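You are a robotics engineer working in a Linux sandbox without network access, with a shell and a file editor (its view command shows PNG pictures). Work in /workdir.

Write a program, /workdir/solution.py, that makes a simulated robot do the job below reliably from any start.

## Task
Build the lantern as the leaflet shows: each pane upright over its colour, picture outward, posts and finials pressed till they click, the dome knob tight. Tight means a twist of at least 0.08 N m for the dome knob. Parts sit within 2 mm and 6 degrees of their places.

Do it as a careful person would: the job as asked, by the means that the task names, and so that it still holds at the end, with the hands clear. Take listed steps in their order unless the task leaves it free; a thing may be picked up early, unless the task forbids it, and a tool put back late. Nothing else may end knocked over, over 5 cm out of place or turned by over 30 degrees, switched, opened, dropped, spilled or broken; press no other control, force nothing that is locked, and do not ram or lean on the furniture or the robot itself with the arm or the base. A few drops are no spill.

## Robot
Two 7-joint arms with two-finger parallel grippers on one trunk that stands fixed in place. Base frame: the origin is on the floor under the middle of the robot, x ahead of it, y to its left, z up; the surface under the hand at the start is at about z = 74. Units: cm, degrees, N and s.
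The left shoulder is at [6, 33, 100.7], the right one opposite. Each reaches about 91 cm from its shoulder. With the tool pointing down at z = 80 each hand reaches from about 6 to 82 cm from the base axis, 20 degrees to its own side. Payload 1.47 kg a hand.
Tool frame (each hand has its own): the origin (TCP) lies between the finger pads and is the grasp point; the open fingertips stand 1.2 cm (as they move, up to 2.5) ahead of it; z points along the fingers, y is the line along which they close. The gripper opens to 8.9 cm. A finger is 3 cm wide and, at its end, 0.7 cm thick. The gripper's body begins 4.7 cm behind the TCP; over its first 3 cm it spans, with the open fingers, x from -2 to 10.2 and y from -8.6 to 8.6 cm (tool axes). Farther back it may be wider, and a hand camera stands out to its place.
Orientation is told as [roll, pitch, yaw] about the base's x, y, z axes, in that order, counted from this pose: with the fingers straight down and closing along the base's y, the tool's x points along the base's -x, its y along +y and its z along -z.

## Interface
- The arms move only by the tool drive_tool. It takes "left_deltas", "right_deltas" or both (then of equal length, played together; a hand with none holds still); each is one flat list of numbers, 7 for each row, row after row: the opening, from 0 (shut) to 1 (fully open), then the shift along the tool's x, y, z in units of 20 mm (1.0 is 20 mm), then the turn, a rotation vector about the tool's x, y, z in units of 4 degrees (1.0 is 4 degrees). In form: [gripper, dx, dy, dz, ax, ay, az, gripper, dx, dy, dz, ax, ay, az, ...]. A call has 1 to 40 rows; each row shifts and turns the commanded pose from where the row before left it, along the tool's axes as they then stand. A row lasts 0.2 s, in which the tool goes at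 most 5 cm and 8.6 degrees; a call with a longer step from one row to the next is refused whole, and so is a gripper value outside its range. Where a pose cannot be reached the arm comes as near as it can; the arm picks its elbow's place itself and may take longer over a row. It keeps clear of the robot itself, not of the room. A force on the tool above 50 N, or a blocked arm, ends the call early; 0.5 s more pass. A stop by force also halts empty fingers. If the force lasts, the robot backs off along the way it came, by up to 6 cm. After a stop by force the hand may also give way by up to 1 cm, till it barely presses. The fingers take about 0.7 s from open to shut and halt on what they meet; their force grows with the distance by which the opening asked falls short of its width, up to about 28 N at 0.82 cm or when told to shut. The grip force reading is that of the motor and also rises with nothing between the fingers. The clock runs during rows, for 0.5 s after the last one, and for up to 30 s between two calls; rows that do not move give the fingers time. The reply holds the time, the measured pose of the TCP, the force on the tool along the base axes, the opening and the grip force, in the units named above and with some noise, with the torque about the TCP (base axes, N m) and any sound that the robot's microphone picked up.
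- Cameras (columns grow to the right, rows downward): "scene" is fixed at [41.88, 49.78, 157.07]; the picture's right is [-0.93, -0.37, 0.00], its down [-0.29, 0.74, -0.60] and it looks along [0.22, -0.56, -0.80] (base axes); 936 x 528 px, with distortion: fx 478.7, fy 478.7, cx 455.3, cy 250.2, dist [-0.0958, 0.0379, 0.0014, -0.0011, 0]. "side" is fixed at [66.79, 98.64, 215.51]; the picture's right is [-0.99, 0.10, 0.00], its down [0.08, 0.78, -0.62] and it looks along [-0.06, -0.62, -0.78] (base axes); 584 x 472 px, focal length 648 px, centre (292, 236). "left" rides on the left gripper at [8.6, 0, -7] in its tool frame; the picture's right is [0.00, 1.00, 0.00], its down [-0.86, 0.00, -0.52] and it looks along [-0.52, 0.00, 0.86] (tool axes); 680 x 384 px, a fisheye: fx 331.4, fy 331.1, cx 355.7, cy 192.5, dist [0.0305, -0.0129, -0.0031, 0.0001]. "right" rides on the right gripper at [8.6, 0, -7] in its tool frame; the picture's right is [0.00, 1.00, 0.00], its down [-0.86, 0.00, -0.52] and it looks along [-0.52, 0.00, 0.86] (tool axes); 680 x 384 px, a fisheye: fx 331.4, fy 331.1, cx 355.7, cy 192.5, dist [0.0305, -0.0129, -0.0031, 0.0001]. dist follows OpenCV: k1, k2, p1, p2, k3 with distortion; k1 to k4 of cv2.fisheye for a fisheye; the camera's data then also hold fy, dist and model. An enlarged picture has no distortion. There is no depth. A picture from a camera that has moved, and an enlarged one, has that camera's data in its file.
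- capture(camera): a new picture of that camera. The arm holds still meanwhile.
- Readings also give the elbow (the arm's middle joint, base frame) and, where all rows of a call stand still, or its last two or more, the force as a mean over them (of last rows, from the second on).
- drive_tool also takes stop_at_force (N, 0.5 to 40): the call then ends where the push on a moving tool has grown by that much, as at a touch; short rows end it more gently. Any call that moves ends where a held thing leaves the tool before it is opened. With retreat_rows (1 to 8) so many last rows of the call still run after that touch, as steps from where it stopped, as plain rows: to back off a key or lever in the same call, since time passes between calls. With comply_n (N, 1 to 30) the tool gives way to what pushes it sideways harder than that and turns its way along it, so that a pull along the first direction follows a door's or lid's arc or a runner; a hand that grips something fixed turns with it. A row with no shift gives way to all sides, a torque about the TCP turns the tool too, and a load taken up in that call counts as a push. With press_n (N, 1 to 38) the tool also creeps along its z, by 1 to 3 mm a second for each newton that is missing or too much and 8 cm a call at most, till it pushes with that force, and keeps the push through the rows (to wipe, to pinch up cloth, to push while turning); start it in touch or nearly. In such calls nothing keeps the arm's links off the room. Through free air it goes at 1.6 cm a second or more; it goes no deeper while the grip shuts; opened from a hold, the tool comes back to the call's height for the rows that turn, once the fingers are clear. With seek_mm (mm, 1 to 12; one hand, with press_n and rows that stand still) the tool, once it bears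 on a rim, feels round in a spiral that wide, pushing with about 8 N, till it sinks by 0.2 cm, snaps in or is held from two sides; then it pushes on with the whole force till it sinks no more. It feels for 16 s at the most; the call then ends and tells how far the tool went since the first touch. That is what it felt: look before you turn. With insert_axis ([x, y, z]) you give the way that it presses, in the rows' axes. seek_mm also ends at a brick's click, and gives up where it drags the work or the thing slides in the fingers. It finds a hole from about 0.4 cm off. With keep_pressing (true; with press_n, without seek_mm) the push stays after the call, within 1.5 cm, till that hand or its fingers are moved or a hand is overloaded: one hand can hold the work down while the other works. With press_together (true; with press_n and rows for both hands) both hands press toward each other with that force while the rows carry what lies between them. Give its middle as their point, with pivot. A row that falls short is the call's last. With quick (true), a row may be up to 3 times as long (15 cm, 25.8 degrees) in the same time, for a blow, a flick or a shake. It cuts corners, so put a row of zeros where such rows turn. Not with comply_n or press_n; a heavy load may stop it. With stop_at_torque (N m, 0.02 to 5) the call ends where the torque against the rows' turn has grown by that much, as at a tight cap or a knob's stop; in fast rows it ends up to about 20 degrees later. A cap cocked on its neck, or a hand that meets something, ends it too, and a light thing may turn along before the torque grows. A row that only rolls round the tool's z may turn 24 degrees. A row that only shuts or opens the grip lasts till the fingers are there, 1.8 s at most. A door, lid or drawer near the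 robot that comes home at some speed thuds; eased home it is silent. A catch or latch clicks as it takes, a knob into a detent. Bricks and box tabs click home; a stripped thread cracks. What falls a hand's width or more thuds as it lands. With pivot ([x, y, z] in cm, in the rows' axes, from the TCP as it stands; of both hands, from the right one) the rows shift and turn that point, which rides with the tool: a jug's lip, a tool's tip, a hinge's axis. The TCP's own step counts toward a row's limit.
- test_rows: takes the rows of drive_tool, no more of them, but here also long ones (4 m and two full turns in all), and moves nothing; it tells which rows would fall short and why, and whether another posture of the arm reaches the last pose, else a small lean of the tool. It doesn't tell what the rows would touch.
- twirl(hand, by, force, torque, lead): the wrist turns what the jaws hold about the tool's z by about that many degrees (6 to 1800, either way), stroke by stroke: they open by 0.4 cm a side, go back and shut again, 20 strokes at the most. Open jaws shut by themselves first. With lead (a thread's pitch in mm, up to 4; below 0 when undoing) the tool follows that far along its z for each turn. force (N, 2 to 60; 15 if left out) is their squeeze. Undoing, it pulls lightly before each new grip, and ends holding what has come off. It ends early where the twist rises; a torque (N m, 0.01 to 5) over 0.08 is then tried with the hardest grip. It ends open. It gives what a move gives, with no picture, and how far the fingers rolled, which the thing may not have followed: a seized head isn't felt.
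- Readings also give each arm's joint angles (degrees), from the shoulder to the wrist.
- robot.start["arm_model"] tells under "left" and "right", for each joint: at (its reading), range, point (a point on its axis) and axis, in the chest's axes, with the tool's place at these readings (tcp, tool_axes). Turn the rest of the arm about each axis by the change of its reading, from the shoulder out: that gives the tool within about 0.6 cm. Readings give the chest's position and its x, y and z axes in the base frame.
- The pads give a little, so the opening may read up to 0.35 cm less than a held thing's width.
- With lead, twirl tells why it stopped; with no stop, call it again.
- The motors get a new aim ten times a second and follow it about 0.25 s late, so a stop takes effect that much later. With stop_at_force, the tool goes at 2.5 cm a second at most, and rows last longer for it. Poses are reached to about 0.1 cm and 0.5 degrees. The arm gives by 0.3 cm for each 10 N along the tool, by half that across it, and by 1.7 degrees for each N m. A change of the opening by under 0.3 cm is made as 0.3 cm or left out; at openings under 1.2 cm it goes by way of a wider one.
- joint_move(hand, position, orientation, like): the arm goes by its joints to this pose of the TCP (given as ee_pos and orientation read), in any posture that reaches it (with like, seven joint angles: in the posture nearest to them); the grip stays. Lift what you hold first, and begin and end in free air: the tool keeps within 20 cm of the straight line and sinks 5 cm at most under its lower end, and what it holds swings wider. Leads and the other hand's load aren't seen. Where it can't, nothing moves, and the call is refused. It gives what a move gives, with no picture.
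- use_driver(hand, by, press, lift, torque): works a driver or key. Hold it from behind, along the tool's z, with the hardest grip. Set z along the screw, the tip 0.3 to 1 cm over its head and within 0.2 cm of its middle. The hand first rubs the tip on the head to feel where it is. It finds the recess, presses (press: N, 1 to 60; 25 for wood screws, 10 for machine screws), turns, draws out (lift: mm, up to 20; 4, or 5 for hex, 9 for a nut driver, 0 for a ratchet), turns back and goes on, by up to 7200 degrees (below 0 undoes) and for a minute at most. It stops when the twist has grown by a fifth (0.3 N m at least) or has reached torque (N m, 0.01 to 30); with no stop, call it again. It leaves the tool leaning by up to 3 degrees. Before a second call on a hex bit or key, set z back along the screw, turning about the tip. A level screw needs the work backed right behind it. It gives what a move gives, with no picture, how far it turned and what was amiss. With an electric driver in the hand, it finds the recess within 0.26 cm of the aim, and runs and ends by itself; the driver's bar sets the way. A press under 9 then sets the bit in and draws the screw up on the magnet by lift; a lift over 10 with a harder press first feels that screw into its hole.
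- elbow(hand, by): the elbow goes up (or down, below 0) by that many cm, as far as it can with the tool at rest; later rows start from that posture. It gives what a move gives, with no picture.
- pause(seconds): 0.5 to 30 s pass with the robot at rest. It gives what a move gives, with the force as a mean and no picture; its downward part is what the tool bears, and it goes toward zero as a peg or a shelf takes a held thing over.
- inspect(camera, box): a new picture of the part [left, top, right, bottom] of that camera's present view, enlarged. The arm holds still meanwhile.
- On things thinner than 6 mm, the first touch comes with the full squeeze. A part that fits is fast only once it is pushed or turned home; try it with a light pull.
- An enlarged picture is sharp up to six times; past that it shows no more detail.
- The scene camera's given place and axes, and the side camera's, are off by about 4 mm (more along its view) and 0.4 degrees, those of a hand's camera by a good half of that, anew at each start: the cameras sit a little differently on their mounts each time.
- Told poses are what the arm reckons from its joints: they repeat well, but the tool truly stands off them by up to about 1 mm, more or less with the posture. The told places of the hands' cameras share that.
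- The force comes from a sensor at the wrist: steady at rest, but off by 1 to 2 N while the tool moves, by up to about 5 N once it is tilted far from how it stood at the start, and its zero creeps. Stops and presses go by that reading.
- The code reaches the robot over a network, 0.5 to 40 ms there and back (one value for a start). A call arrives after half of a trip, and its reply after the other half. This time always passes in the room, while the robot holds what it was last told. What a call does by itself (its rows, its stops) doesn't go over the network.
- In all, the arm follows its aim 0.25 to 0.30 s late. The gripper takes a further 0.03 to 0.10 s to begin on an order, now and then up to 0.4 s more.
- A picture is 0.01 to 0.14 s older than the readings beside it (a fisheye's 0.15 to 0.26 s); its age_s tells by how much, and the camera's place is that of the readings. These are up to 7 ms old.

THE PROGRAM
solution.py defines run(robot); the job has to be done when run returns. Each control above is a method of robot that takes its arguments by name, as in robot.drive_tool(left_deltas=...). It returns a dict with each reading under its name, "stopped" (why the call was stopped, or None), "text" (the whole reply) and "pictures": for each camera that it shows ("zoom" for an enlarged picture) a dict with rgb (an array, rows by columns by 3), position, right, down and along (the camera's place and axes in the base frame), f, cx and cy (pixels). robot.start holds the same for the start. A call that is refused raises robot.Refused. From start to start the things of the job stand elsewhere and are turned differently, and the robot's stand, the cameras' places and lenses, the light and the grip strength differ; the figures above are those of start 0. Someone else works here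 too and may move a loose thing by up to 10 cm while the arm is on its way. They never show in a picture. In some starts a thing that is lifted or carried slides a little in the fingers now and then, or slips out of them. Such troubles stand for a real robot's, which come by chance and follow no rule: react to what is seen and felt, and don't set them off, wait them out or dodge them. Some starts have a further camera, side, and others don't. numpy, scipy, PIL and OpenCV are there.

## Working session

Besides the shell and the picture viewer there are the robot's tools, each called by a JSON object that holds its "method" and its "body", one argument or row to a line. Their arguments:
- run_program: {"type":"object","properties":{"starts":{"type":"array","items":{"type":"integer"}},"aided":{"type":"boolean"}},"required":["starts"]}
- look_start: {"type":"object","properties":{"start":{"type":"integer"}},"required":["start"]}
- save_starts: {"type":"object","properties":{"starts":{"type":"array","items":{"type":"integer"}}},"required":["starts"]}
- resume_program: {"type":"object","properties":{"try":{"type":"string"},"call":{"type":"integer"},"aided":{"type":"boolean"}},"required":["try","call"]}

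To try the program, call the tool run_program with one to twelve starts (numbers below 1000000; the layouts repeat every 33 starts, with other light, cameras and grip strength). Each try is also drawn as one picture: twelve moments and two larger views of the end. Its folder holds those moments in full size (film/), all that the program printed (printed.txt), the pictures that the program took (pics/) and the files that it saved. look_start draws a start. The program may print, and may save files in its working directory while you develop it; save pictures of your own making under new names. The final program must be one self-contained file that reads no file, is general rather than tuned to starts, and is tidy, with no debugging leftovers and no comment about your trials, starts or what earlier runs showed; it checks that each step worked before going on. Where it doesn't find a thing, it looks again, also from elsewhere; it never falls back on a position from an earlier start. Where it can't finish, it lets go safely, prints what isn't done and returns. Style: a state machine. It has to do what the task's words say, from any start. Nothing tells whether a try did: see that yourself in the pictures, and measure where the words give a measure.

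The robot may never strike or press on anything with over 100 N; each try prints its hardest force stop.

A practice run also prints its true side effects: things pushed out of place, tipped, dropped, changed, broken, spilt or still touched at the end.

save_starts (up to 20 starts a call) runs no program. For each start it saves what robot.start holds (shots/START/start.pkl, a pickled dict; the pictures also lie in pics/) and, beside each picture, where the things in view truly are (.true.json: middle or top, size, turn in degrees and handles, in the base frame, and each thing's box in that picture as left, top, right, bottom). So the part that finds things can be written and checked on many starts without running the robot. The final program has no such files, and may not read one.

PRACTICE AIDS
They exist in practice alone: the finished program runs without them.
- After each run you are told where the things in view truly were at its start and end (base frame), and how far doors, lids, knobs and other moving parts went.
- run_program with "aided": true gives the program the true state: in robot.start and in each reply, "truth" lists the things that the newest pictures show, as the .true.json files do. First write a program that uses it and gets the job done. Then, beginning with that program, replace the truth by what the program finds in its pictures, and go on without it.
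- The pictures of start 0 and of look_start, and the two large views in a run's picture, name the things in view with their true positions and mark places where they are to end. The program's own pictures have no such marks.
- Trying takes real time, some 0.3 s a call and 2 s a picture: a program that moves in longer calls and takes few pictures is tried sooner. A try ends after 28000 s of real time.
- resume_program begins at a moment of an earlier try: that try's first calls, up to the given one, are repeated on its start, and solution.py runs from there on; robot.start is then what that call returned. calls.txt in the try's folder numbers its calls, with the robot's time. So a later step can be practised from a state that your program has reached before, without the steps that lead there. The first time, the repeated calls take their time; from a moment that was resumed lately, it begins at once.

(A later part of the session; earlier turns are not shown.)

```bash
cd /workdir; cat dev/src/60_pilot.py dev/src/65_plan.py
```

```text
# ---------------------------------------------------------------------------------------------
# Moving through free space
# ---------------------------------------------------------------------------------------------

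SAG = 2.4  # how far a part may slide down in the fingers on its way
PARKED_JOINTS = [-15, -48, 0, 133, 24, 87, 107]

# Turn and lean of the tool, and the place of its camera, for pictures of the whole table.
OVERVIEWS = {
    "right": [(0, -8, (24, -24, 116)), (180, 36, (52, -24, 118)), (180, 36, (52, -2, 118))],
    "left": [(0, -8, (24, 0, 116)), (0, -8, (20, 16, 108)), (0, -8, (24, 30, 116)),
             (180, 36, (52, 22, 118))],
}


def looking(rotation, target, distance):
    """The pose at which the tool has this rotation and its camera looks at the target."""
    camera = rotation @ LENS[:3]
    return frame(rotation, target - distance * camera[:, 2] - camera[:, 3])


def easiest(options):
    """The options, each a cost and some values, without the impossible ones, the cheapest first."""
    ranked = sorted(options, key=lambda option: option[0])
    return [option[1:] for option in ranked if np.isfinite(option[0])]


class Pilot:
    """Takes the hands from place to place. While one works, the other is parked and looks on."""

    def __init__(self, link, bench):
        self.bench = bench
        self.hands = [Hand(link, "right"), Hand(link, "left")]

    @property
    def holder(self):
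        """The hand that holds a part, if one does."""
        return next((hand for hand in self.hands if hand.part), None)

    def other(self, hand):
        return self.hands[hand is self.hands[0]]

    def in_the_way(self, hand):
        """The boxes of the other hand, unless it is or can be parked."""
        other = self.other(hand)
        return other.pose @ other.body if other.part else NO_BOXES

    def arcs(self, start, goal, body, load, things):
        """Ways across, each as its two ends and how far it bends aside. An empty hand goes over
        everything. A load is kept low and taken round things, so that it cannot fall far."""
        bench, body = self.bench, np.concatenate([body, load])
        ceiling = bench.ceiling(things) + SAG * bool(len(load))
        low = [(bench.mat_top + SAG + rise, 0, bend) for rise in (1.2, 4, 8) if len(load)
               for bend in (0, 0.2, -0.2, 0.45, -0.45)]
        for height, inward, bend in (*low, (ceiling + 1, 0, 0), (ceiling + 1, 7, 0), (ceiling + 5, 14, 0)):
            yield [moved(pose, Z * max(0.0, height - heights(pose @ body)[0]) - X * inward)
                   for pose in (start, goal)], bend

    def routes(self, hand, start, joints, goal, body, load, things, boxes=NO_BOXES):
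        """Ways up, across and down that are free of the things and the boxes, each with the
        joint angles at its end."""
        chain, obstacles = hand.chain, np.concatenate([boxes_of(things), boxes])
        for ends, bend in self.arcs(start, goal, body, load, things):
            ends = [chain.within_reach(pose) for pose in ends]
            legs = blend(start, ends[0], shift=1.0) + blend(ends[1], goal, shift=1.0)
            if clearance(swept(legs, np.concatenate([body, load])), obstacles) < 0.1:
                continue
            up, down = blend(start, ends[0]), blend(ends[1], goal)
            arrival = chain.follow(up + blend(*ends) + down, joints)
            if arrival is None:
                continue
            for _, roll in sorted((abs(arrival[6] + roll), roll) for roll in (-360, 0, 360)):
                if abs(arrival[6] + roll) > 205:
                    break
                over = blend(*ends, roll * chain.roll_sense, shift=2.5 if len(load) else 4.0)
                aside = bend * np.cross(Z, ends[1][:3, 3] - ends[0][:3, 3])
                over = [chain.within_reach(moved(pose, aside * np.sin(np.pi * (k + 1) / len(over))))
                        for k, pose in enumerate(over)]
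                sagged = swept([moved(pose, -Z * SAG) for pose in over], load)
                if clearance(np.concatenate([swept(over, body), sagged]), obstacles) > 0.8:
                    yield up + up[-1:] + over + over[-1:] + down, arrival + np.eye(7)[6] * roll

    def follow(self, hand, way):
        hand.parked = False
        if hand.drive(way, rest=4):
            raise Trouble(f"the {hand.name} hand was stopped on its way")
        hand.settle(way[-1], 0.3)

    def fly(self, hand, goal, then=()):
        """Takes the hand to the goal, by a way from which it can go on through further poses.
        Tells whether there was such a way."""
        for way, _ in self.routes(hand, hand.pose, hand.joints, goal, hand.body, hand.load,
                                  self.bench.known(hand.part), self.in_the_way(hand)):
            if hand.can_follow([*thinned(way, 36), *then]):
                self.follow(hand, way)
                return True
        return False

    def travel(self, hand, goal, then):
        self.park(self.other(hand))
        if not self.fly(hand, goal, then):
            raise Trouble(f"the {hand.name} hand finds no way")

    def park(self, hand):
        """Takes an empty hand out of the way, to where its camera sees the lantern."""
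        if hand.part or hand.parked:
            return
        base = self.bench.base.pose
        x, y = (54.0, 0.0) if base is None else base[:2, 3]
        eye = np.array([max(x - 26, 28), y + 40 * hand.side, 116])
        goal = frame(axes(Z, (x, y, 85) - eye), eye) @ inv(LENS)
        hand.opening = FULL_OPENING
        if not self.fly(hand, goal) or np.abs(hand.joints - PARKED_JOINTS).max() > 70:
            self.unwind(hand)
            if not self.fly(hand, goal):
                raise Trouble(f"the {hand.name} hand finds no way aside")
        hand.parked = True

    def unwind(self, hand):
        """Takes the hand up and, once the arm has room for it, swings it to its usual posture."""
        obstacles = np.concatenate([boxes_of(self.bench.known()), self.in_the_way(hand)])
        for _ in range(6):
            postures = np.linspace(hand.joints, PARKED_JOINTS, 25)
            boxes = swept([hand.chain.forward(joints)[0] for joints in postures], hand.body)
            if heights(boxes)[0] > self.bench.mat_top + 12 and clearance(boxes, obstacles) > 2.9:
                hand.swing(postures[6::6])
                return
            hand.drive(blend(hand.pose, hand.chain.within_reach(moved(hand.pose, 5 * Z))))

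    def rise(self, hand):
        """Takes the hand straight up till it is clear of everything."""
        hand.ease()
        obstacles = boxes_of([self.bench.table, *self.bench.known(hand.part)])
        for _ in range(8):
            if clearance(hand.pose @ np.concatenate([hand.body, hand.load]), obstacles) > 1.5:
                return
            hand.drive(blend(hand.pose, hand.chain.within_reach(moved(hand.pose, 2 * Z)), shift=1.0))

    def overview(self, hand, shift):
        """Pictures of the table on the hand's side, from places that are so far off the usual."""
        self.park(self.other(hand))
        hand.opening = 0.0
        return [snap(hand) for turn, lean, eye in OVERVIEWS[hand.name]
                if self.fly(hand, looking(aimed(turn, lean), eye + shift, 0))]

    def both_views(self, hand, points):
        """Enlarged pictures of the points by this hand's camera and by the other one's."""
        views = [zoom(one, points) for one in (hand, self.other(hand))]
        for view, one in zip(views, (self.other(hand), hand)):
            view.fingers = np.concatenate([view.fingers, one.pose @ one.body])
        return views

    def circle_round(self, hand, thing):
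        """Enlarged pictures of a thing, with the tool turned four ways."""
        poses = [looking(spin(Y * -lean) @ aimed(turn), thing.middle, 27) for turn, lean
                 in ((180, 30), (90 * hand.side, 15), (0, 0), (-90 * hand.side, 15))]
        return [zoom(hand, thing.corners, 0.8) for pose in poses
                if self.fly(hand, hand.chain.within_reach(pose))]

    def close_views(self, thing, margin):
        """Enlarged pictures of a thing and so many cm around it, each from another direction."""
        hand = min(self.hands, key=lambda hand: norm(hand.chain.shoulder - thing.middle)
                   + 12 * hand.parked)
        self.park(self.other(hand))
        hand.opening = FULL_OPENING
        obstacles, blockers = boxes_of(self.bench.known()), self.bench.blockers(thing)
        options = []
        for turn, lean, distance in itertools.product(range(0, 360, 30), (0, -20, 20), (24, 30)):
            pose = looking(aimed(turn, lean), thing.middle, distance)
            eye = apply(pose, LENS[:3, 3])
            cost = (hand.chain.effort(pose) + 0.1 * distance + 0.02 * abs(lean)
                    + 0.003 * norm(spin_of(pose[:3, :3].T @ hand.pose[:3, :3]))
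                    + 8 * hidden(eye, (thing.corners + thing.middle) / 2, blockers).mean())
            options.append((cost, pose, eye - thing.middle))
        directions = []
        for pose, direction in easiest(options):
            if (all(angle(direction, other) > 38 for other in directions)
                    and clearance(pose @ hand.body, obstacles) > 1.5 and self.fly(hand, pose)):
                directions.append(direction)
                yield zoom(hand, thing.corners, margin)


# ---------------------------------------------------------------------------------------------
# Choosing how to grip a part and where to put it
# ---------------------------------------------------------------------------------------------

APPROACH = 6.0  # how far back from its grip a hand looks at a part
HOVER = 3.5  # how far over the lantern a part is first measured in the fingers
STANDING_LEAN = 69  # the lean of the tool that sets a part on its foot


@dataclass
class Handling:
    """How a kind of part is gripped and joined."""

    waist: float  # the height on the part at which the pads hold it
    floor: float  # the height on the part down to which the fingertips may go
    turns: range  # the headings that the tool may have on it
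    enter: float  # its height over its seat when it meets the lantern
    proof: float  # its height over its seat when it has surely gone in
    rest: float  # its height over its seat when it is let go
    fastened: bool = False  # whether it is pressed or screwed home after that


HANDLING = {
    TEA_LIGHT.name: Handling(1.7, 0.75, ANY_TURN, 1.0, 0.65, 0.4),
    POST.name: Handling(8.2, 6.3, range(0, 360, 90), 0.9, 0.45, 0.1, True),
    PANE.name: Handling(8.2, 6.3, range(90, 360, 180), 10.0, 9.2, 0.0),
    ROOF.name: Handling(4.3, 3.35, ANY_TURN, 0.8, 0.35, 0.0),
    FINIAL.name: Handling(1.2, 0.3, ANY_TURN, 0.8, 0.45, 0.2, True),
    KNOB.name: Handling(1.4, 0.6, ANY_TURN, 1.0, 0.75, 0.6, True),
}


@dataclass
class Grasp:
    """A way to hold a part: its pose in the tool frame, and the fingers' gap on it and around it."""

    hold: np.ndarray
    width: float
    opening: float
    cost: float
    flush: bool = False  # whether the fingertips have to be right on the ground
    least: float = np.inf  # the gap that is left if the part turns as the fingers close


class Aim(Enum):
    JOIN = auto()
    SET_DOWN = auto()
    OFFER = auto()
    PUSH = auto()


@dataclass
class Job:
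    """One part to be taken to a goal by one hand: to a seat, to a place on the mat or in a rack,
    to where the other hand takes it over, or along the mat into the open."""

    hand: Hand
    part: Thing
    grasp: Grasp
    aim: Aim
    goal: np.ndarray
    seat: np.ndarray
    way: list = ()  # the poses that lead the empty hand to the part

    @property
    def heights(self):
        """How high over its goal the part is at the end, and when it arrives."""
        how = HANDLING[self.part.shape.name]
        return {Aim.JOIN: (how.rest, how.enter + HOVER),
                Aim.SET_DOWN: (0.0, HOVER + 1.0)}.get(self.aim, (0.0, 0.0))

    def tool(self, height):
        """The tool's pose with the part so high over its goal."""
        return moved(self.goal, Z * height) @ inv(self.grasp.hold)


def hold_at(rotation, point, contact):
    """The hold in which the tool has this rotation on the part, whose point is at the contact."""
    return frame(rotation.T, contact) @ turned(0, -point)


def top_grasps(shape, leans=(0, -10, 10, -20, 20, -30, 30, -40, 40)):
    """Grasps from above on an upright part."""
    how = HANDLING[shape.name]
    for turn, lean, offset in itertools.product(how.turns, leans, (0.0, 0.7)):
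        cos, sin, _ = level(abs(lean))
        depth = (how.waist - how.floor - (1.5 - offset) * sin) / cos
        if depth > 0.4 and (lean or not offset):
            contact = (-np.sign(lean) * offset, 0, fingertip(shape.width) - depth)
            yield Grasp(hold_at(aimed(turn, lean), Z * how.waist, contact), shape.width,
                        shape.width + 1.6, 0.12 * abs(lean) + 0.5 * (lean > 0) + offset)


def pressing_grasps(shape):
    """Ways to set the shut fingertips on a part's top."""
    for turn, lean in itertools.product(ANY_TURN, (0, -10, 10, -20, 20, -30, 30)):
        contact = (-np.sign(lean) * 1.0, 0.35, fingertip(0.0))
        yield Grasp(hold_at(aimed(turn, lean), Z * heights(shape.boxes)[1], contact), 0.0, 0.0,
                    0.2 * abs(lean))


def side_grasps(shape, turns, tilts, offsets):
    """Grasps on a round part that lies with its x axis down. The fingers close across it or, by
    the turn, more or less along it. A tilt is a roll about the tool's x and a slant about its y."""
    rim = np.array([(0, side * radius, z) for z, radius in shape.profile for side in (-1, 1)]
                   + [Z * heights(shape.boxes)[1]])
    for turn, (roll, slant), offset, play in itertools.product(turns, tilts, offsets, (1.4, 0.7)):
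        square = aimed(180, 90) @ spin(Z * turn)
        width = np.ptp(rim @ square[:, 1])
        ends = [rim[along > along.max() - 0.03].mean(0) for along in np.outer((1, -1), rim @ square[:, 1])]
        rotation = square @ spin(X * roll) @ spin(Y * -slant)
        down, skew = rotation[0], abs((ends[0] - ends[1]) @ square[:, 0])
        corner = 1.5 * abs(down[0]) - offset * down[0] + (width + play + 1.4) / 2 * abs(down[1])
        deepest = (shape.width / 2 - 0.12 - corner) / down[2]
        for depth in {deepest, min(deepest, 0.35), min(deepest, 0.2)}:
            if depth > 0.19 and abs(offset) + skew / 2 < 1.35:
                hold = hold_at(rotation, np.mean(ends, 0), (offset, 0, fingertip(width) - depth))
                cost = (0.05 * (abs(roll) + abs(slant)) + 0.5 * abs(offset) + 1.2 / depth - 0.7 * play
                        + 1.5 * (turn % 180 > 0) + 2 * skew)
                yield Grasp(hold, width, width + play, cost, least=shape.width)


@functools.cache
def standing_grasps(shape):
    """The grasps on a lying round part that can set it on its foot."""
    tilts = [(0, 0), (0, 10), (0, 20), (-10, 0), (10, 0)]
    return [grasp for grasp in side_grasps(shape, [0], tilts, [-0.6]) if grasp.cost < 5.0]
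< truncated lines 312-361 >
...heading,
    or on the raised half of a pane that leans."""
    way, foot, shut = level(turn), flat(part.middle) + Z * ground, gripper(0.0)
    foot = next(spot for spot in foot - np.outer(np.arange(1.5, 15, 0.25), way)
                if clearance(turned(turn, spot) @ column(0.7, 1.5, 0, 15)[None], part.boxes) > 0.4)
    for side, aside, lean in itertools.product(SIDES.values(), (0, -1, 1), (0, -12, 12, -30, 30)):
        narrow, raised = side % 180 == 0, 0.1 + 1.5 * level(abs(lean))[1]
        tip = apply(turned(turn, foot), (-0.8 * narrow, aside, raised))
        tool = backed(frame(aimed(turn + side, lean), tip), fingertip(0.0))
        if clearance(tool @ shut, part.boxes) > 0.1 > clearance(moved(tool, way) @ shut, part.boxes):
            yield Grasp(inv(tool) @ part.pose, 0.0, 0.0, 0.05 * abs(lean) + abs(aside) + narrow)
    if part.shape is PANE and part.middle[2] > ground + 0.6:
        rise = part.pose[:3, :3] @ unit(part.pose[2, :3] * (0, 1, 1))
        for side, lean, far in itertools.product(ANY_TURN, (0, -15, 15, -30, 30), (0.5, 2.5)):
            tip = part.middle + far * rise + Z * 1.0
            tool = backed(frame(aimed(side, lean), tip), fingertip(0.0))
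            yield Grasp(inv(tool) @ part.pose, 0.0, 0.0, 0.05 * abs(lean) + 3.5 - far)


class Planner:
    """Finds grasps and goals that the arms reach and that leave the gripper room."""

    def __init__(self, pilot, bench):
        self.pilot, self.bench = pilot, bench
        self.doubt = 0.0
        self.dice = np.random.default_rng(0)

    def effort(self, hand, tool, rise):
        """How awkward it is to work at this pose. After failures, doubt varies the choice."""
        return (hand.chain.effort(tool, backed(tool, APPROACH), moved(tool, Z * rise))
                + 0.4 * hand.parked + self.doubt * self.dice.random())

    def lift(self, part):
        """How far a part has to be lifted to come free."""
        if self.pilot.holder:
            return 0.0
        others = boxes_of(self.bench.known(part))
        return next((rise for rise in np.arange(1.5, 16, 0.5)
                     if clearance(turned(0, Z * rise) @ part.boxes, others) > 0.6), 1.5)

    def has_room(self, grasp, tool, rise, obstacles, supports, margin):
        """Whether the open gripper can come and go, and the shut one rise, at this pose."""
        opened, shut = gripper(grasp.opening), gripper(grasp.width)
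        if clearance(tool @ np.concatenate([opened, shut]), supports) < 0.08:
            return False
        boxes = [swept([backed(tool, back) for back in np.linspace(0, APPROACH, 4)], opened),
                 swept([moved(tool, Z * up) for up in np.linspace(0, rise, 3)], shut)]
        return clearance(np.concatenate(boxes), obstacles) > margin

    def grips(self, part, grasps, margin):
        """The hands and grasps with which the part is or can be gripped, the best first."""
        bench, holder, lift = self.bench, self.pilot.holder, self.lift(part)
        supports = [bench.table, bench.mat] + [bench.host] * (part.seat is not None)
        obstacles, supports = boxes_of(bench.known(part, *supports)), boxes_of(supports)
        if holder:
            yield holder, Grasp(holder.hold, holder.width, min(holder.width + 1.4, FULL_OPENING), 0.0)
            obstacles = np.concatenate([obstacles, holder.pose @ holder.body])
        tools = [part.pose @ inv(grasp.hold) for grasp in grasps]
        options = [(grasp.cost + self.effort(hand, tool, lift), hand, grasp, tool)
                   for hand in self.pilot.hands if hand is not holder
                   for grasp, tool in zip(grasps, tools)]
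        for hand, grasp, tool in easiest(options):
            if self.has_room(grasp, tool, lift, obstacles, supports, margin):
                yield hand, grasp

    def placings(self, hand, part, grasp, aim, goals, margin):
        """Jobs for those of the goals, each a cost, a pose and a seat, that the hand can get to."""
        bench, options = self.bench, []
        supports = [bench.table, bench.mat] + [bench.host] * (aim is Aim.JOIN)
        obstacles, supports = boxes_of(bench.known(part, *supports)), boxes_of(supports)
        loose = boxes_of(bench.known(part, *bench.members))
        for cost, goal, seat in goals:
            job = Job(hand, part, grasp, aim, goal, seat)
            low, high = job.heights
            options.append((cost + self.effort(hand, job.tool(low), high - low), job, low, high))
        for job, low, high in easiest(options):
            if (self.has_room(grasp, job.tool(low), high - low, obstacles, supports, margin)
                    and (aim is not Aim.JOIN or clearance(job.goal @ part.shape.boxes, loose) > 0)):
                yield job

    def rehearse(self, job):
        """Finds ways for the job, and asks the robot whether the arm can go them."""
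        hand, part, grasp, pilot = job.hand, job.part, job.grasp, self.pilot
        pilot.park(pilot.other(hand))
        grip, (low, high) = part.pose @ inv(grasp.hold), job.heights
        ways = [([], hand.joints)] if hand.part else pilot.routes(
            hand, hand.pose, hand.joints, backed(grip, APPROACH), gripper(grasp.opening), NO_BOXES,
            self.bench.known(), pilot.in_the_way(hand))
        for job.way, joints in ways:
            onward = pilot.routes(hand, moved(grip, Z * self.lift(part)), joints, job.tool(high),
                                  gripper(grasp.width), grasp.hold @ part.shape.boxes,
                                  self.bench.known(part))
            for way, _ in [([], joints)] if job.aim is Aim.PUSH else itertools.islice(onward, 3):
                poses = thinned(job.way, 16) + leeway(grip)
                if not pilot.other(hand).part:
                    poses += thinned(way, 16) + leeway(job.tool(low))
                if hand.can_follow(poses):
                    return True
        return False

    def plan(self, part, aim, grasps, goals, patience=None):
        """The best job that takes the part to one of goals(hand, grasp), or None. A part that is
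        held changes hands only to be built in."""
        grasps = [] if self.pilot.holder and aim is not Aim.JOIN else list(grasps)
        for margin in (0.8, 0.25 / (1 + 2 * self.doubt)):
            for hand, grasp in itertools.islice(self.grips(part, grasps, margin), patience):
                jobs = self.placings(hand, part, grasp, aim, goals(hand, grasp), margin)
                for job in itertools.islice(jobs, 2):
                    if self.rehearse(job):
                        return job
        return None

    def joining(self, part):
        """A job that builds the part in, best so that both cameras see it well, from two sides."""
        def goals(hand, grasp):
            for seat in seats:
                pose = self.bench.seat_pose(seat)
                over = moved(pose, Z * (HANDLING[part.shape.name].enter + 1.2))
                eye = apply(over @ inv(grasp.hold), LENS[:3, 3])
                alike = abs(unit(flat(eye - pose[:3, 3])) @ unit((26, 40 * hand.side, 0)))
                yield alike + 3 * hidden(eye, over[None, :3, 3], blockers)[0], pose, seat

        if part.shape.profile and part.lies and not self.pilot.holder:
            return None
        blockers = self.bench.blockers(part)
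        for seats in self.bench.free_seats(part):
            job = self.plan(part, Aim.JOIN, grasps_of(part), goals)
            if job:
                return job
        return None

    def standing_up(self, part):
        """A job that sets a round part that lies on its foot, with the tool nearly level."""
        def goals(hand, grasp):
            for turn in (90, 105, 120, 135, 150):
                rotation = aimed(turn * hand.side, STANDING_LEAN) @ grasp.hold[:3, :3]
                yield from ((cost + 0.02 * abs(turn - 110), resting(part.shape, rotation, spot), None)
                            for cost, spot in spots if angle(rotation[:, 2], Z) < 26)

        if not (part.shape.profile and (part.lies or self.pilot.holder)):
            return None
        spots = self.bench.free_spots(part)
        return self.plan(part, Aim.SET_DOWN, standing_grasps(part.shape), goals, 8)

    def offering(self, part):
        """A job that holds a fallen part out for the other hand to take it from above. That should
        be the hand that is nearer to the lantern."""
        def goals(hand, grasp):
            taker, body = self.pilot.other(hand), inv(grasp.hold) @ gripper(grasp.width)
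            takes = [inv(take.hold) for take in top_grasps(part.shape, [0]) if hand is giver
                     and clearance(inv(take.hold) @ gripper(take.opening), body) > 0.8]
            for middle, tilt, turn in itertools.product(middles if takes else (), (0, 25, 50), ANY_TURN):
                rotation = spin(X * tilt * hand.side) @ spin(Z * turn)
                pose = frame(rotation, middle - rotation @ part.shape.middle)
                pointing = flat(rotation @ grasp.hold[2, :3])
                if not is_at(part, pose, 4.0, 30):
                    yield (min(self.effort(taker, pose @ take, 0.0) for take in takes) + 0.02 * tilt
                           + 0.05 * angle(pointing, Y * taker.side) + 0.1 * middle[2]), pose, None

        bench = self.bench
        if not (part.fallen or self.pilot.holder):
            return None
        room, obstacles = box((-6, -6, -8), (6, 6, 6))[None], boxes_of(bench.known(part))
        middles = [middle for middle in np.array(list(itertools.product((38, 45), (-7, 0, 7), (13, 17, 22))))
                   + Z * bench.mat_top if clearance(turned(0, middle) @ room, obstacles) > 0]
        seat = bench.seat_pose(bench.free_seats(part)[-1][0])[:3, 3]
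        for giver in sorted(self.pilot.hands, key=lambda hand: -norm(hand.chain.shoulder - seat)):
            job = self.plan(part, Aim.OFFER, grasps_of(part), goals)
            if job:
                return job
        return None

    def moving(self, part):
        """A job that takes a part to where both hands reach it and have room. It is laid down flat
        or else as it was picked up."""
        bench, shape = self.bench, part.shape
        obstacles, spots = boxes_of(bench.known(part)), bench.free_spots(part)
        goals = [(0.1 * pose[0, 3] - 10, pose, None) for pose in bench.slots(part) if shape is PANE]
        for rotation, extra in ((settled(part.pose), 0.0), (part.pose[:3, :3], 0.4)):
            for (cost, spot), turn in itertools.product(spots, range(0, 360, 60)):
                pose = resting(shape, spin(Z * turn) @ rotation, spot + Z * extra)
                if ((shape is not PANE or abs(rotation[2, 0]) > 0.7)
                        and clearance(pose @ shape.boxes, obstacles) > 1.0):
                    laid = Thing(shape, pose)
                    bench.tidy(laid)
                    goals.append((cost + 8 * extra + 6 * self.hemmed_in(part, laid), pose, None))
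        wanted = grown(boxes_of(other for other in bench.known(part) if other in bench.step), 3.0)
        goals = [(cost, pose, seat) for cost, pose, seat in goals
                 if self.pilot.holder or gap(pose, part.pose) > 3
                 and (part in bench.step or clearance(pose @ shape.boxes, wanted) > 2.9)]
        return self.plan(part, Aim.SET_DOWN, grasps_of(part), lambda hand, grasp: goals, 8)

    def pushing(self, part, anywhere=False):
        """A job that pushes a part that cannot be gripped, to where it has room or to anywhere."""
        bench, shape, options = self.bench, part.shape, []
        things = boxes_of(bench.known(part))
        obstacles = np.concatenate([things, bench.mat.boxes])
        contact = min(0.0, clearance(part.boxes, obstacles)) - 0.1 - 0.1 * self.doubt
        inland = np.maximum(np.abs(part.middle - bench.mat.middle), (13, 33.5, 0))
        ground, rotation = max(bench.ground(part.middle), heights(part.boxes)[0]), settled(part.pose)
        for turn in range(0, 360, 15) if not self.pilot.holder else ():
            slant = abs(wrap(turn - heading(rotation[:, 1]), 90)) * (not shape.profile)
            for length in (2, 4, 6, 9, 12, 15, 18, 20, 22, 24):
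                way = blend(part.pose, moved(part.pose, length * level(turn)), shift=1.0)
                spot = flat(apply(way[-1], shape.middle))
                if (clearance(swept(way, shape.boxes), obstacles) < contact
                        or (np.abs(spot - bench.mat.middle) > inland)[:2].any()):
                    break
                laid = Thing(shape, resting(shape, rotation, spot + Z * bench.ground(spot)))
                bench.tidy(laid)
                room = clearance(laid.boxes, things)
                if anywhere:
                    options.append((self.dice.random() + (room < 0), turn, way))
                elif room > 0 and not self.hemmed_in(part, laid):
                    options.append((0.1 * (length + spot[0]) - room + 0.05 * slant, turn, way))
                    if room > 2.9:
                        break
        for turn, way in easiest(options):
            grasps = (grasp for grasp in pushing_grasps(part, turn, ground)
                      if clearance(swept(way, inv(grasp.hold) @ gripper(0.0)), things) > 0.3)
            job = self.plan(part, Aim.PUSH, grasps, lambda hand, grasp: [(0.0, way[-1], None)], 2)
            if job:
                return job
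        return None

    def next_job(self, part, fumbled):
        """The job that takes the part farthest toward its seat or, if that has gone wrong, the one
        that best leads to a new grip. A part whose turn has not come is only set out ready."""
        means = [self.joining, self.standing_up, self.offering, self.moving]
        if part not in self.bench.step:
            means = [self.standing_up, self.moving]
        elif fumbled:
            means.reverse()
        return next(filter(None, (plan(part) for plan in (*means, self.pushing))), None)

    def hemmed_in(self, part, laid):
        """Whether there would be no good grip on a part that is so laid. A round part has to have
        one beside the finished lantern."""
        bench, shape = self.bench, part.shape
        things = bench.known(part)
        grasps = (grasp for grasp in grasps_on(shape, laid.fallen) if grasp.cost < 3.9)
        if shape.profile:
            things = [bench.finished, *bench.known(part, bench.roof, *bench.posts, *bench.panes.values())]
            grasps = standing_grasps(shape) if laid.lies else top_grasps(shape, (0, -10))
        obstacles, supports = boxes_of(things), boxes_of([bench.table, bench.mat])
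        tools = ((grasp, laid.pose @ inv(grasp.hold)) for grasp in grasps
                 if laid.pose[2, :3] @ grasp.hold[2, :3] < -0.7)
        return not any(max(hand.chain.slack(tool) for hand in self.pilot.hands) > 4
                       and self.has_room(grasp, tool, 1.5, obstacles, supports, 1.0)
                       for grasp, tool in tools)
```

```bash
cd /workdir; sed -n 125,185p dev/src/65_plan.py; cat dev/src/70_builder.py
```

```text
@functools.cache
def standing_grasps(shape):
    """The grasps on a lying round part that can set it on its foot."""
    tilts = [(0, 0), (0, 10), (0, 20), (-10, 0), (10, 0)]
    return [grasp for grasp in side_grasps(shape, [0], tilts, [-0.6]) if grasp.cost < 5.0]


def flank_grasp(turn, lean, waist, width, beyond, play, cost):
    """A grasp across a part's axis, with a corner of the fingertips so far beyond that axis."""
    cos, sin, _ = level(lean).round(6)
    depth = (beyond - 0.8 * abs(cos)) / abs(sin)
    contact = (0.7 * np.sign(cos * sin), 0, fingertip(width) - depth)
    return Grasp(hold_at(aimed(turn, lean), Z * waist, contact), width, width + play, cost,
                 beyond < 0.1)


def fallen_post_grasps():
    for turn, side, lean, waist, beyond, play in itertools.product(
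            SIDES.values(), (1, -1), range(50, 131, 20), (9.2, 8.0, 6.5, 4.5, 2.5, 0.9),
            (0.65, 0.35), (1.6, 0.8)):
        cost = 5.9 + 0.02 * abs(lean - 70) + 0.3 * abs(8.0 - waist) - 2 * beyond - play
        yield flank_grasp(turn, side * lean, waist, POST.width, beyond, play, cost)


def fallen_pane_grasps():
    """Grasps from edge to edge, and by the faces from any side."""
    for turn, lean, waist, beyond in itertools.product(
            (0, 180), (90, -90, 65, -65, 115, -115), np.linspace(1.5, 8.4, 5), (0.9, 0.45, 0.05)):
        cost = 3.9 + 0.3 * abs(waist - 4.95) + 0.01 * abs(abs(lean) - 90) / beyond - beyond
        yield flank_grasp(turn, lean, waist, 8.5, beyond, FULL_OPENING - 8.5, cost)
    for turn, lean, inset in itertools.product((90, 270), range(0, 360, 20), (3.2, 1.6)):
        for point in pane_ring(inset)[::2]:
            hold = hold_at(aimed(turn, lean), point, Z * fingertip(PANE.width))
            if clearance(hold @ PANE.boxes, gripper(PANE.width)[SEEN_BOXES - 1:]) > 1.2:
                yield Grasp(hold, PANE.width, PANE.width + 1.6, 4.2 - 0.7 * inset)


@functools.cache
def grasps_on(shape, fallen):
    """The ways to grip a part that is upright or one that is not."""
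    if shape.profile and fallen:
        tilts = [(-10, 0), (10, 0), *((0, slant) for slant in range(-60, 61, 15))]
        return list(side_grasps(shape, range(0, 360, 15), tilts, (0.0, -1.0, 1.0)))
    more = {POST: fallen_post_grasps, PANE: fallen_pane_grasps}.get(shape)
    return [*top_grasps(shape), *(more() if more and fallen else ())]


def grasps_of(part):
    """The ways to grip a part as it stands or lies, but not from below."""
    grasps = grasps_on(part.shape, part.lies if part.shape.profile else part.fallen)
    return [grasp for grasp in grasps if part.pose[2, :3] @ grasp.hold[2, :3] < 0.1]


def pushing_grasps(part, turn, ground):
    """Ways to set the shut fingertips on the ground behind a part that is to go to this heading,
    or on the raised half of a pane that leans."""
    way, foot, shut = level(turn), flat(part.middle) + Z * ground, gripper(0.0)
    foot = next(spot for spot in foot - np.outer(np.arange(1.5, 15, 0.25), way)
                if clearance(turned(turn, spot) @ column(0.7, 1.5, 0, 15)[None], part.boxes) > 0.4)
    for side, aside, lean in itertools.product(SIDES.values(), (0, -1, 1), (0, -12, 12, -30, 30)):
        narrow, raised = side % 180 == 0, 0.1 + 1.5 * level(abs(lean))[1]


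# ---------------------------------------------------------------------------------------------
# The state machine
# ---------------------------------------------------------------------------------------------

PATIENCE = 14  # failures in a row after which the job is given up
FUMBLES = 3  # failures with a part in the hand after which it is set down
DETOURS = 8  # how often a part may be set down or held out before that counts as a failure
TOUCH = 4.0  # N with which a part is felt into its place
BEARING = 3.0  # N with which the fingertips bear down while they push a part along
PRESS = 45.0  # N up to which a post or a finial is pressed till it clicks
TWIST = 0.12  # N m to which the knob is tightened
SEARCH = [(0, 0), (-0.14, 0), (0.14, 0), (0, 0.14), (0, -0.14), (-0.26, 0), (0.26, 0), (0, 0.26),
          (0, -0.26)]


class State(Enum):
    SURVEY = auto()
    CHOOSE = auto()
    PICK = auto()
    SET_DOWN = auto()
    OFFER = auto()
    PUSH = auto()
    JOIN = auto()
    VERIFY = auto()
    FASTEN = auto()
    CHECK = auto()
    RECOVER = auto()
    FINISH = auto()
    DONE = auto()


class Builder:
    """Each state is a method of the same name that returns the next state or raises Trouble."""

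    def __init__(self, robot):
        self.link = Link(robot)
        self.bench = Bench()
        self.pilot = Pilot(self.link, self.bench)
        self.planner = Planner(self.pilot, self.bench)
        self.job = None
        self.calibrated = False
        self.failures = self.fumbles = self.presses = 0
        self.detours = collections.Counter()
        self.silent = []

    def run(self):
        state = State.SURVEY
        while state is not State.DONE:
            self.planner.doubt = 0.5 * self.failures
            try:
                state = getattr(self, state.name.lower())()
            except Trouble as trouble:
                print(f"{state.name.lower()}: {trouble}")
                self.failures += 1
                self.fumbles = self.fumbles + 1 if self.pilot.holder else 0
                state = State.RECOVER if self.failures < PATIENCE else State.FINISH

    def survey(self):
        """Looks over the whole table, after a failure from other places, and finds every thing."""
        bench, pilot = self.bench, self.pilot
        shift = self.planner.dice.uniform(-1, 1, 3) * (3, 6, 2) * min(self.failures, 1)
        views = {hand: pilot.overview(hand, shift) for hand in pilot.hands}
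        if not all(views.values()):
            raise Trouble("a hand cannot get to where it sees the table")
        if not self.calibrated:
            self.calibrate(views)
        missing = bench.survey(sum(views.values(), []))
        if missing and self.failures < 2:
            raise Trouble(f"the {missing[0].shape.name} is not to be seen")
        return State.CHOOSE

    def calibrate(self, views):
        """Finds each camera's colour cast, and how it sits on its mount, by views of the base."""
        bench, base = self.bench, self.bench.base
        for hand in views:
            hand.gain = white_balance(views[hand])
        bench.find_bearings(Chart(sum(views.values(), [])))
        for hand in reversed(views):
            self.pilot.park(self.pilot.other(hand))
            hand.opening, hand.mount = 0.0, np.eye(4)
            pictures = views[hand] + self.pilot.circle_round(hand, base)
            if refine([base], pictures, NO_BOXES, base.pose, (0.3, 0.3, 0.08, 0.3, 0.3, 1.5),
                      (0.2, 0.2, 0.3, 0.4, 0.4, 0.4)) < GOOD_FIT:
                raise Trouble("the base is not where it was")
        bench.set_height(base.pose[2, 3])
        self.calibrated = True

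    def choose(self):
        """Takes up the next step of the leaflet and plans it."""
        bench, planner, holder = self.bench, self.planner, self.pilot.holder
        for hand in self.pilot.hands:
            if hand.bent_back:
                self.pilot.park(hand)
        if not all(part.fast for part in bench.members):
            return State.FASTEN
        if not bench.step:
            return State.CHECK
        parts = [holder.part] if holder else self.candidates()
        for part in parts:
            unsure = part.shape.profile or part.fallen or self.failures
            if unsure and not holder and not bench.is_racked(part):
                bench.find_again(part, list(itertools.islice(self.pilot.close_views(part, 5.0), 2)))
                if self.adopt(part):
                    return State.CHOOSE
            self.job = planner.next_job(part, self.fumbles >= FUMBLES)
            if self.job:
                ready = self.job.hand.part or self.job.aim is Aim.PUSH
                return State[self.job.aim.name] if ready else State.PICK
            self.detours[part] += part not in bench.step
        for part in parts if self.failures > 1 else ():
            self.job = part in bench.step and planner.pushing(part, anywhere=True)
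            if self.job:
                return State.PUSH
        raise Trouble(f"the {bench.step[0].shape.name} is not to be seen or not to be gripped")

    def candidates(self):
        """The parts to take next: any that is in the lantern's way, then those of the step, then
        those that are close to one of these. Before the posts, small parts that the lantern would
        hem in are taken to a better place."""
        bench, planner = self.bench, self.planner
        loose = [part for part in bench.known(*bench.members) if part.shape.looks]
        movable = [part for part in loose if self.detours[part] < 2
                   and (part.shape.profile or part.fallen or self.failures > 3)]
        early = [part for part in loose if clearance(part.boxes, bench.finished.boxes) < 0.3]
        if bench.step == bench.posts:
            early += [part for part in movable if part.shape.profile and planner.hemmed_in(part, part)]
        wanted = sorted({*early, *loose} & {*early, *bench.step}, key=lambda part: (
            part not in early, part.lies, norm(flat(part.middle))
            + 20 * planner.doubt * planner.dice.random()))
        gaps = {part: clearance(part.boxes, grown(boxes_of(wanted), planner.doubt))
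                for part in movable if part not in wanted}
        return wanted + sorted((part for part in gaps if gaps[part] < 2.9), key=gaps.get)

    def adopt(self, part):
        """Counts a part as built in if it has come to rest in a seat."""
        bench, how = self.bench, HANDLING[part.shape.name]
        for seat in itertools.chain(*bench.free_seats(part)) if part in bench.step else ():
            pose = bench.seat_pose(seat)
            if is_at(part, moved(pose, Z * how.rest * (not part.fast)), 0.3, 4):
                part.seat, part.pose = seat, pose
                return True
        return False

    def pick(self):
        """Looks at the part from just before it, grips it, and lifts it free or takes it over."""
        bench, pilot, giver = self.bench, self.pilot, self.pilot.holder
        hand, part, grasp = self.job.hand, self.job.part, self.job.grasp
        hand.opening = grasp.opening
        pilot.follow(hand, self.job.way)
        if giver:
            bench.fit_held(giver, pilot.both_views(giver, part.corners))
        elif not bench.fit_loose(part, [zoom(hand, part.corners, 1.5)],
                                 GOOD_FIT if part.shape is PANE else FAIR_FIT):
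            raise Trouble(f"the {part.shape.name} is not where it was")
        lift = self.planner.lift(part)
        self.approach(hand, part.pose @ inv(grasp.hold))
        if grasp.flush:
            hand.feel_down(0.6, 1.5)
            hand.ease()
        hand.grip(0.0)
        least = min(grasp.least, grasp.width)
        if not max(least - 0.4, least / 2) < hand.width < grasp.width + 0.3:
            hand.let_go(grasp.opening, APPROACH)
            raise Trouble(f"the fingers did not close well on the {part.shape.name}")
        hand.part, hand.hold, hand.held_width = part, inv(hand.pose) @ part.pose, hand.width
        part.fast = not HANDLING[part.shape.name].fastened
        if giver:
            giver.let_go(giver.width + 1.6, APPROACH + 4)
        elif hand.shift(Z * lift, step=0.6):
            raise Trouble(f"the {part.shape.name} does not come free")
        return State[self.job.aim.name]

    @staticmethod
    def approach(hand, tool):
        """Brings the open fingers around a part."""
        hand.settle(backed(tool, APPROACH - 0.5), 0.06)
        hand.tare()
        hand.drive(blend(hand.pose, tool, shift=0.5), stop_at_force=8)
        if norm(hand.pose[:3, 3] - tool[:3, 3]) > 0.3:
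            hand.let_go(hand.opening, APPROACH)
            raise Trouble("the fingers met something on their way")
        hand.ease()

    def carry(self):
        """Takes the part over its goal."""
        low, high = self.job.heights
        self.pilot.travel(self.job.hand, self.over_goal(high), leeway(self.over_goal(low)))

    def over_goal(self, height):
        """The tool's pose with the part that it holds so high over its goal."""
        job = self.job
        goal = job.goal if job.seat is None else self.bench.seat_pose(job.seat)
        return moved(goal, Z * height) @ inv(job.hand.hold)

    def release(self):
        hand = self.job.hand
        hand.ease()
        hand.let_go(max(self.job.grasp.opening, hand.width + 1.0), APPROACH)
        self.fumbles = 0

    def count_detour(self):
        self.detours[self.job.part] += 1
        if self.detours[self.job.part] > DETOURS:
            raise Trouble(f"the {self.job.part.shape.name} does not get to where it can be built in")

    def set_down(self):
        """Sets the part down by touch. One that is set on its foot tips upright."""
        hand, part, goal = self.job.hand, self.job.part, self.job.goal
        self.carry()
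        if part.shape is PANE and not part.lies:
            self.bench.fit_held(hand, self.pilot.both_views(hand, part.corners))
            self.feel_in(1.6, 0.8)
        else:
            hand.tare()
            hand.feel_down(self.job.heights[1] - 0.8, TOUCH + 2, step=1.0)
            hand.ease()
            hand.tare()
        hand.feel_down(hand.pose[2, 3] - self.over_goal(-0.4)[2, 3], 1.5)
        if hand.pose[2, 3] - self.over_goal(0.0)[2, 3] > 1.5:
            raise Trouble(f"something is in the way of the {part.shape.name}")
        self.release()
        part.pose = levelled(goal, self.bench.mat_top) if part.shape.profile and not part.lies else goal
        self.count_detour()
        return State.CHOOSE

    def offer(self):
        """Holds the part out for the other hand, and looks how it sits and which way round."""
        hand, part = self.job.hand, self.job.part
        self.carry()
        self.bench.fit_held(hand, self.pilot.both_views(hand, part.corners))
        self.count_detour()
        return State.CHOOSE

    def push(self):
        """Sets the shut fingertips down behind the part and pushes it along."""
        hand, part = self.job.hand, self.job.part
        hand.opening = 0.0
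        self.pilot.follow(hand, self.job.way)
        tool, way = part.pose @ inv(self.job.grasp.hold), (self.job.goal - part.pose)[:3, 3]
        hand.drive(blend(hand.pose, moved(tool, Z * 0.6), shift=0.5), stop_at_force=8)
        hand.tare()
        hand.feel_down(2.0, 2.0, step=0.2)
        hand.shift(way + 0.5 * unit(way), step=0.4, press_n=BEARING, stop_at_force=12,
                   insert_axis=(-tool[2, :3]).tolist())
        hand.ease()
        hand.shift(Z * 0.2 - 0.3 * unit(way))
        hand.let_go(0.0, APPROACH)
        part.pose = self.job.goal
        self.count_detour()
        return State.CHOOSE

    def join(self):
        """Lines the part up over its seat, feels it in and lets it go. One that clicks is home."""
        hand, part = self.job.hand, self.job.part
        how = HANDLING[part.shape.name]
        self.carry()
        clicks = self.link.clicks
        try:
            self.line_up(how.enter + 1.2)
            self.feel_in(how.enter, how.proof)
            if how.proof > 1.0:
                hand.feel_down(how.proof - 0.6, TOUCH + 2, step=1.5)
            if hand.feel_down(hand.pose[2, 3] - self.over_goal(how.rest - 0.8)[2, 3], TOUCH) < 0.04:
                raise Trouble(f"the {part.shape.name} does not meet its seat")
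        except Trouble:
            if self.link.clicks == clicks or not how.fastened:
                raise
        part.fast = part.fast or (self.link.clicks > clicks and part is not self.bench.knob)
        self.release()
        return State.VERIFY

    def line_up(self, height):
        """Brings the part to this height over its seat, by the cameras of both hands."""
        bench, hand, part = self.bench, self.job.hand, self.job.part
        clicks = self.link.clicks
        for look in range(4):
            bench.fit_held(hand, bench.align(*self.pilot.both_views(hand, bench.scene(part))))
            tool = self.over_goal(height)
            shift, turn = gap(tool, hand.pose), norm(spin_of(tool[:3, :3].T @ hand.pose[:3, :3]))
            if shift > 4 or turn > 15 or self.link.clicks > clicks:
                raise Trouble(f"the {part.shape.name} has slid in the fingers")
            if look and shift < 0.5 and turn < 3:
                return
            hand.settle(moved(tool, Z * max(0.0, hand.pose[2, 3] - tool[2, 3])), 0.3)
            hand.settle(tool, 0.1)

    def feel_in(self, enter, proof):
        """Lowers the part from over the height at which it enters to that at which it surely is
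        in, both counted from its goal. If it is stopped, it tries a little aside."""
        hand, start = self.job.hand, self.over_goal(enter + 0.3)
        across = start[:3, 1]
        for along, aside in SEARCH:
            hand.settle(moved(start, along * np.cross(across, Z) + aside * across))
            hand.tare()
            if hand.feel_down(enter + 0.3 - proof, TOUCH) < 0.1:
                return
            hand.ease()
            hand.shift(Z * 0.4)
        raise Trouble(f"the {hand.part.shape.name} does not go in")

    def verify(self):
        """Looks, from several sides if need be, whether the part has stayed in its seat."""
        bench, part, seat = self.bench, self.job.part, self.job.seat
        rest = HANDLING[part.shape.name].rest * (not part.fast)
        views = itertools.chain([zoom(self.job.hand, bench.scene(part))],
                                itertools.islice(self.pilot.close_views(part, 8.0), 3))
        if not any(bench.sits(part, seat, rest, view) for view in views):
            raise Trouble(f"the {part.shape.name} is not in its place")
        part.seat, part.pose = seat, bench.seat_pose(seat)
        self.failures = 0
        return State.CHOOSE

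    def fasten(self):
        """Presses a post or a finial home with the fingertips, or screws the knob tight."""
        bench, pilot = self.bench, self.pilot
        part = next(part for part in bench.members if not part.fast)
        screwed = part is bench.knob
        grasps = list(top_grasps(KNOB, [0]) if screwed else pressing_grasps(part.shape))
        for hand, grasp in self.planner.grips(part, grasps, 0.25):
            pilot.park(pilot.other(hand))
            hand.opening, tool = grasp.opening, part.pose @ inv(grasp.hold)
            if pilot.fly(hand, backed(tool, APPROACH), leeway(tool)):
                break
        else:
            raise Trouble(f"there is no way to fasten the {part.shape.name}")
        if not bench.fit_lantern([zoom(hand, bench.scene(part))]):
            raise Trouble("the lantern is not where it was")
        tool = moved(part.pose, Z * HANDLING[part.shape.name].rest) @ inv(grasp.hold)
        part.fast = self.screw(hand, tool) if screwed else self.press(hand, tool, part)
        hand.drive(blend(hand.pose, backed(hand.pose, APPROACH - 2), shift=1.5))
        if not part.fast:
            part.seat = None
            raise Trouble(f"the {part.shape.name} " + ("is not tight" if screwed else "did not click"))
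        self.failures = self.presses = 0
        return State.CHOOSE

    def press(self, hand, tool, part):
        """Tells whether the part is home: it clicked, or has borne the full force three times."""
        hand.settle(moved(tool, Z * 0.5), 0.08)
        hand.tare()
        clicks = self.link.clicks
        hand.feel_down(2.0, PRESS)
        self.presses += hand.force[2] > 0.8 * PRESS
        hand.ease()
        if self.link.clicks == clicks and self.presses >= 3:
            self.silent.append(part)
        return self.link.clicks > clicks or part in self.silent

    def screw(self, hand, tool):
        self.approach(hand, tool)
        for _ in range(5):
            reply = self.link.call("twirl", hand=hand.name, by=1080, force=15, torque=TWIST, lead=1.0)
            if "rose to the torque" in str(reply["stopped"]):
                return True
        return False

    def check(self):
        """Looks over the finished lantern once more."""
        bench = self.bench
        doubtful = [bench.roof, *bench.finials, bench.knob]
        for view in itertools.islice(self.pilot.close_views(bench.roof, 3.0), 4):
            doubtful = [part for part in doubtful if not bench.sits(part, part.seat, 0.0, view)]
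            if not doubtful:
                return State.FINISH
        if bench.roof not in doubtful:
            for part in doubtful:
                part.seat = None
        raise Trouble(f"the {doubtful[0].shape.name} is not in its place")

    def recover(self):
        """Takes the hands clear of everything. With a part in hand, it only looks for the lantern
        again; else it goes on to look over the whole table."""
        pilot = self.pilot
        for hand in pilot.hands:
            hand.drive([])
            pilot.rise(hand)
        for hand in pilot.hands:
            pilot.park(hand)
        if not pilot.holder:
            return State.SURVEY
        self.bench.find_lantern(Chart([snap(hand) for hand in pilot.hands]))
        return State.CHOOSE

    def finish(self):
        """Lowers a part that is still held, lets go, parks the hands and tells what is not done."""
        bench, pilot = self.bench, self.pilot
        for hand in pilot.hands:
            with contextlib.suppress(Trouble):
                if hand.part:
                    hand.tare()
                    hand.feel_down(heights(hand.part.boxes)[0] - bench.mat_top + 1, TOUCH + 2, step=1.0)
                    hand.let_go(hand.width + 1.6, APPROACH)
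        for hand in pilot.hands:
            with contextlib.suppress(Trouble):
                pilot.rise(hand)
                pilot.park(hand)
        undone = [f"{part.shape.name} not {'built in' if part.seat is None else 'fastened'}"
                  for part in itertools.chain(*bench.steps)
                  if part.seat is None or not part.fast or part in self.silent]
        print("Not done: " + ", ".join(undone) if undone else "The lantern is built.")
        return State.DONE


def run(robot):
    Builder(robot).run()
```

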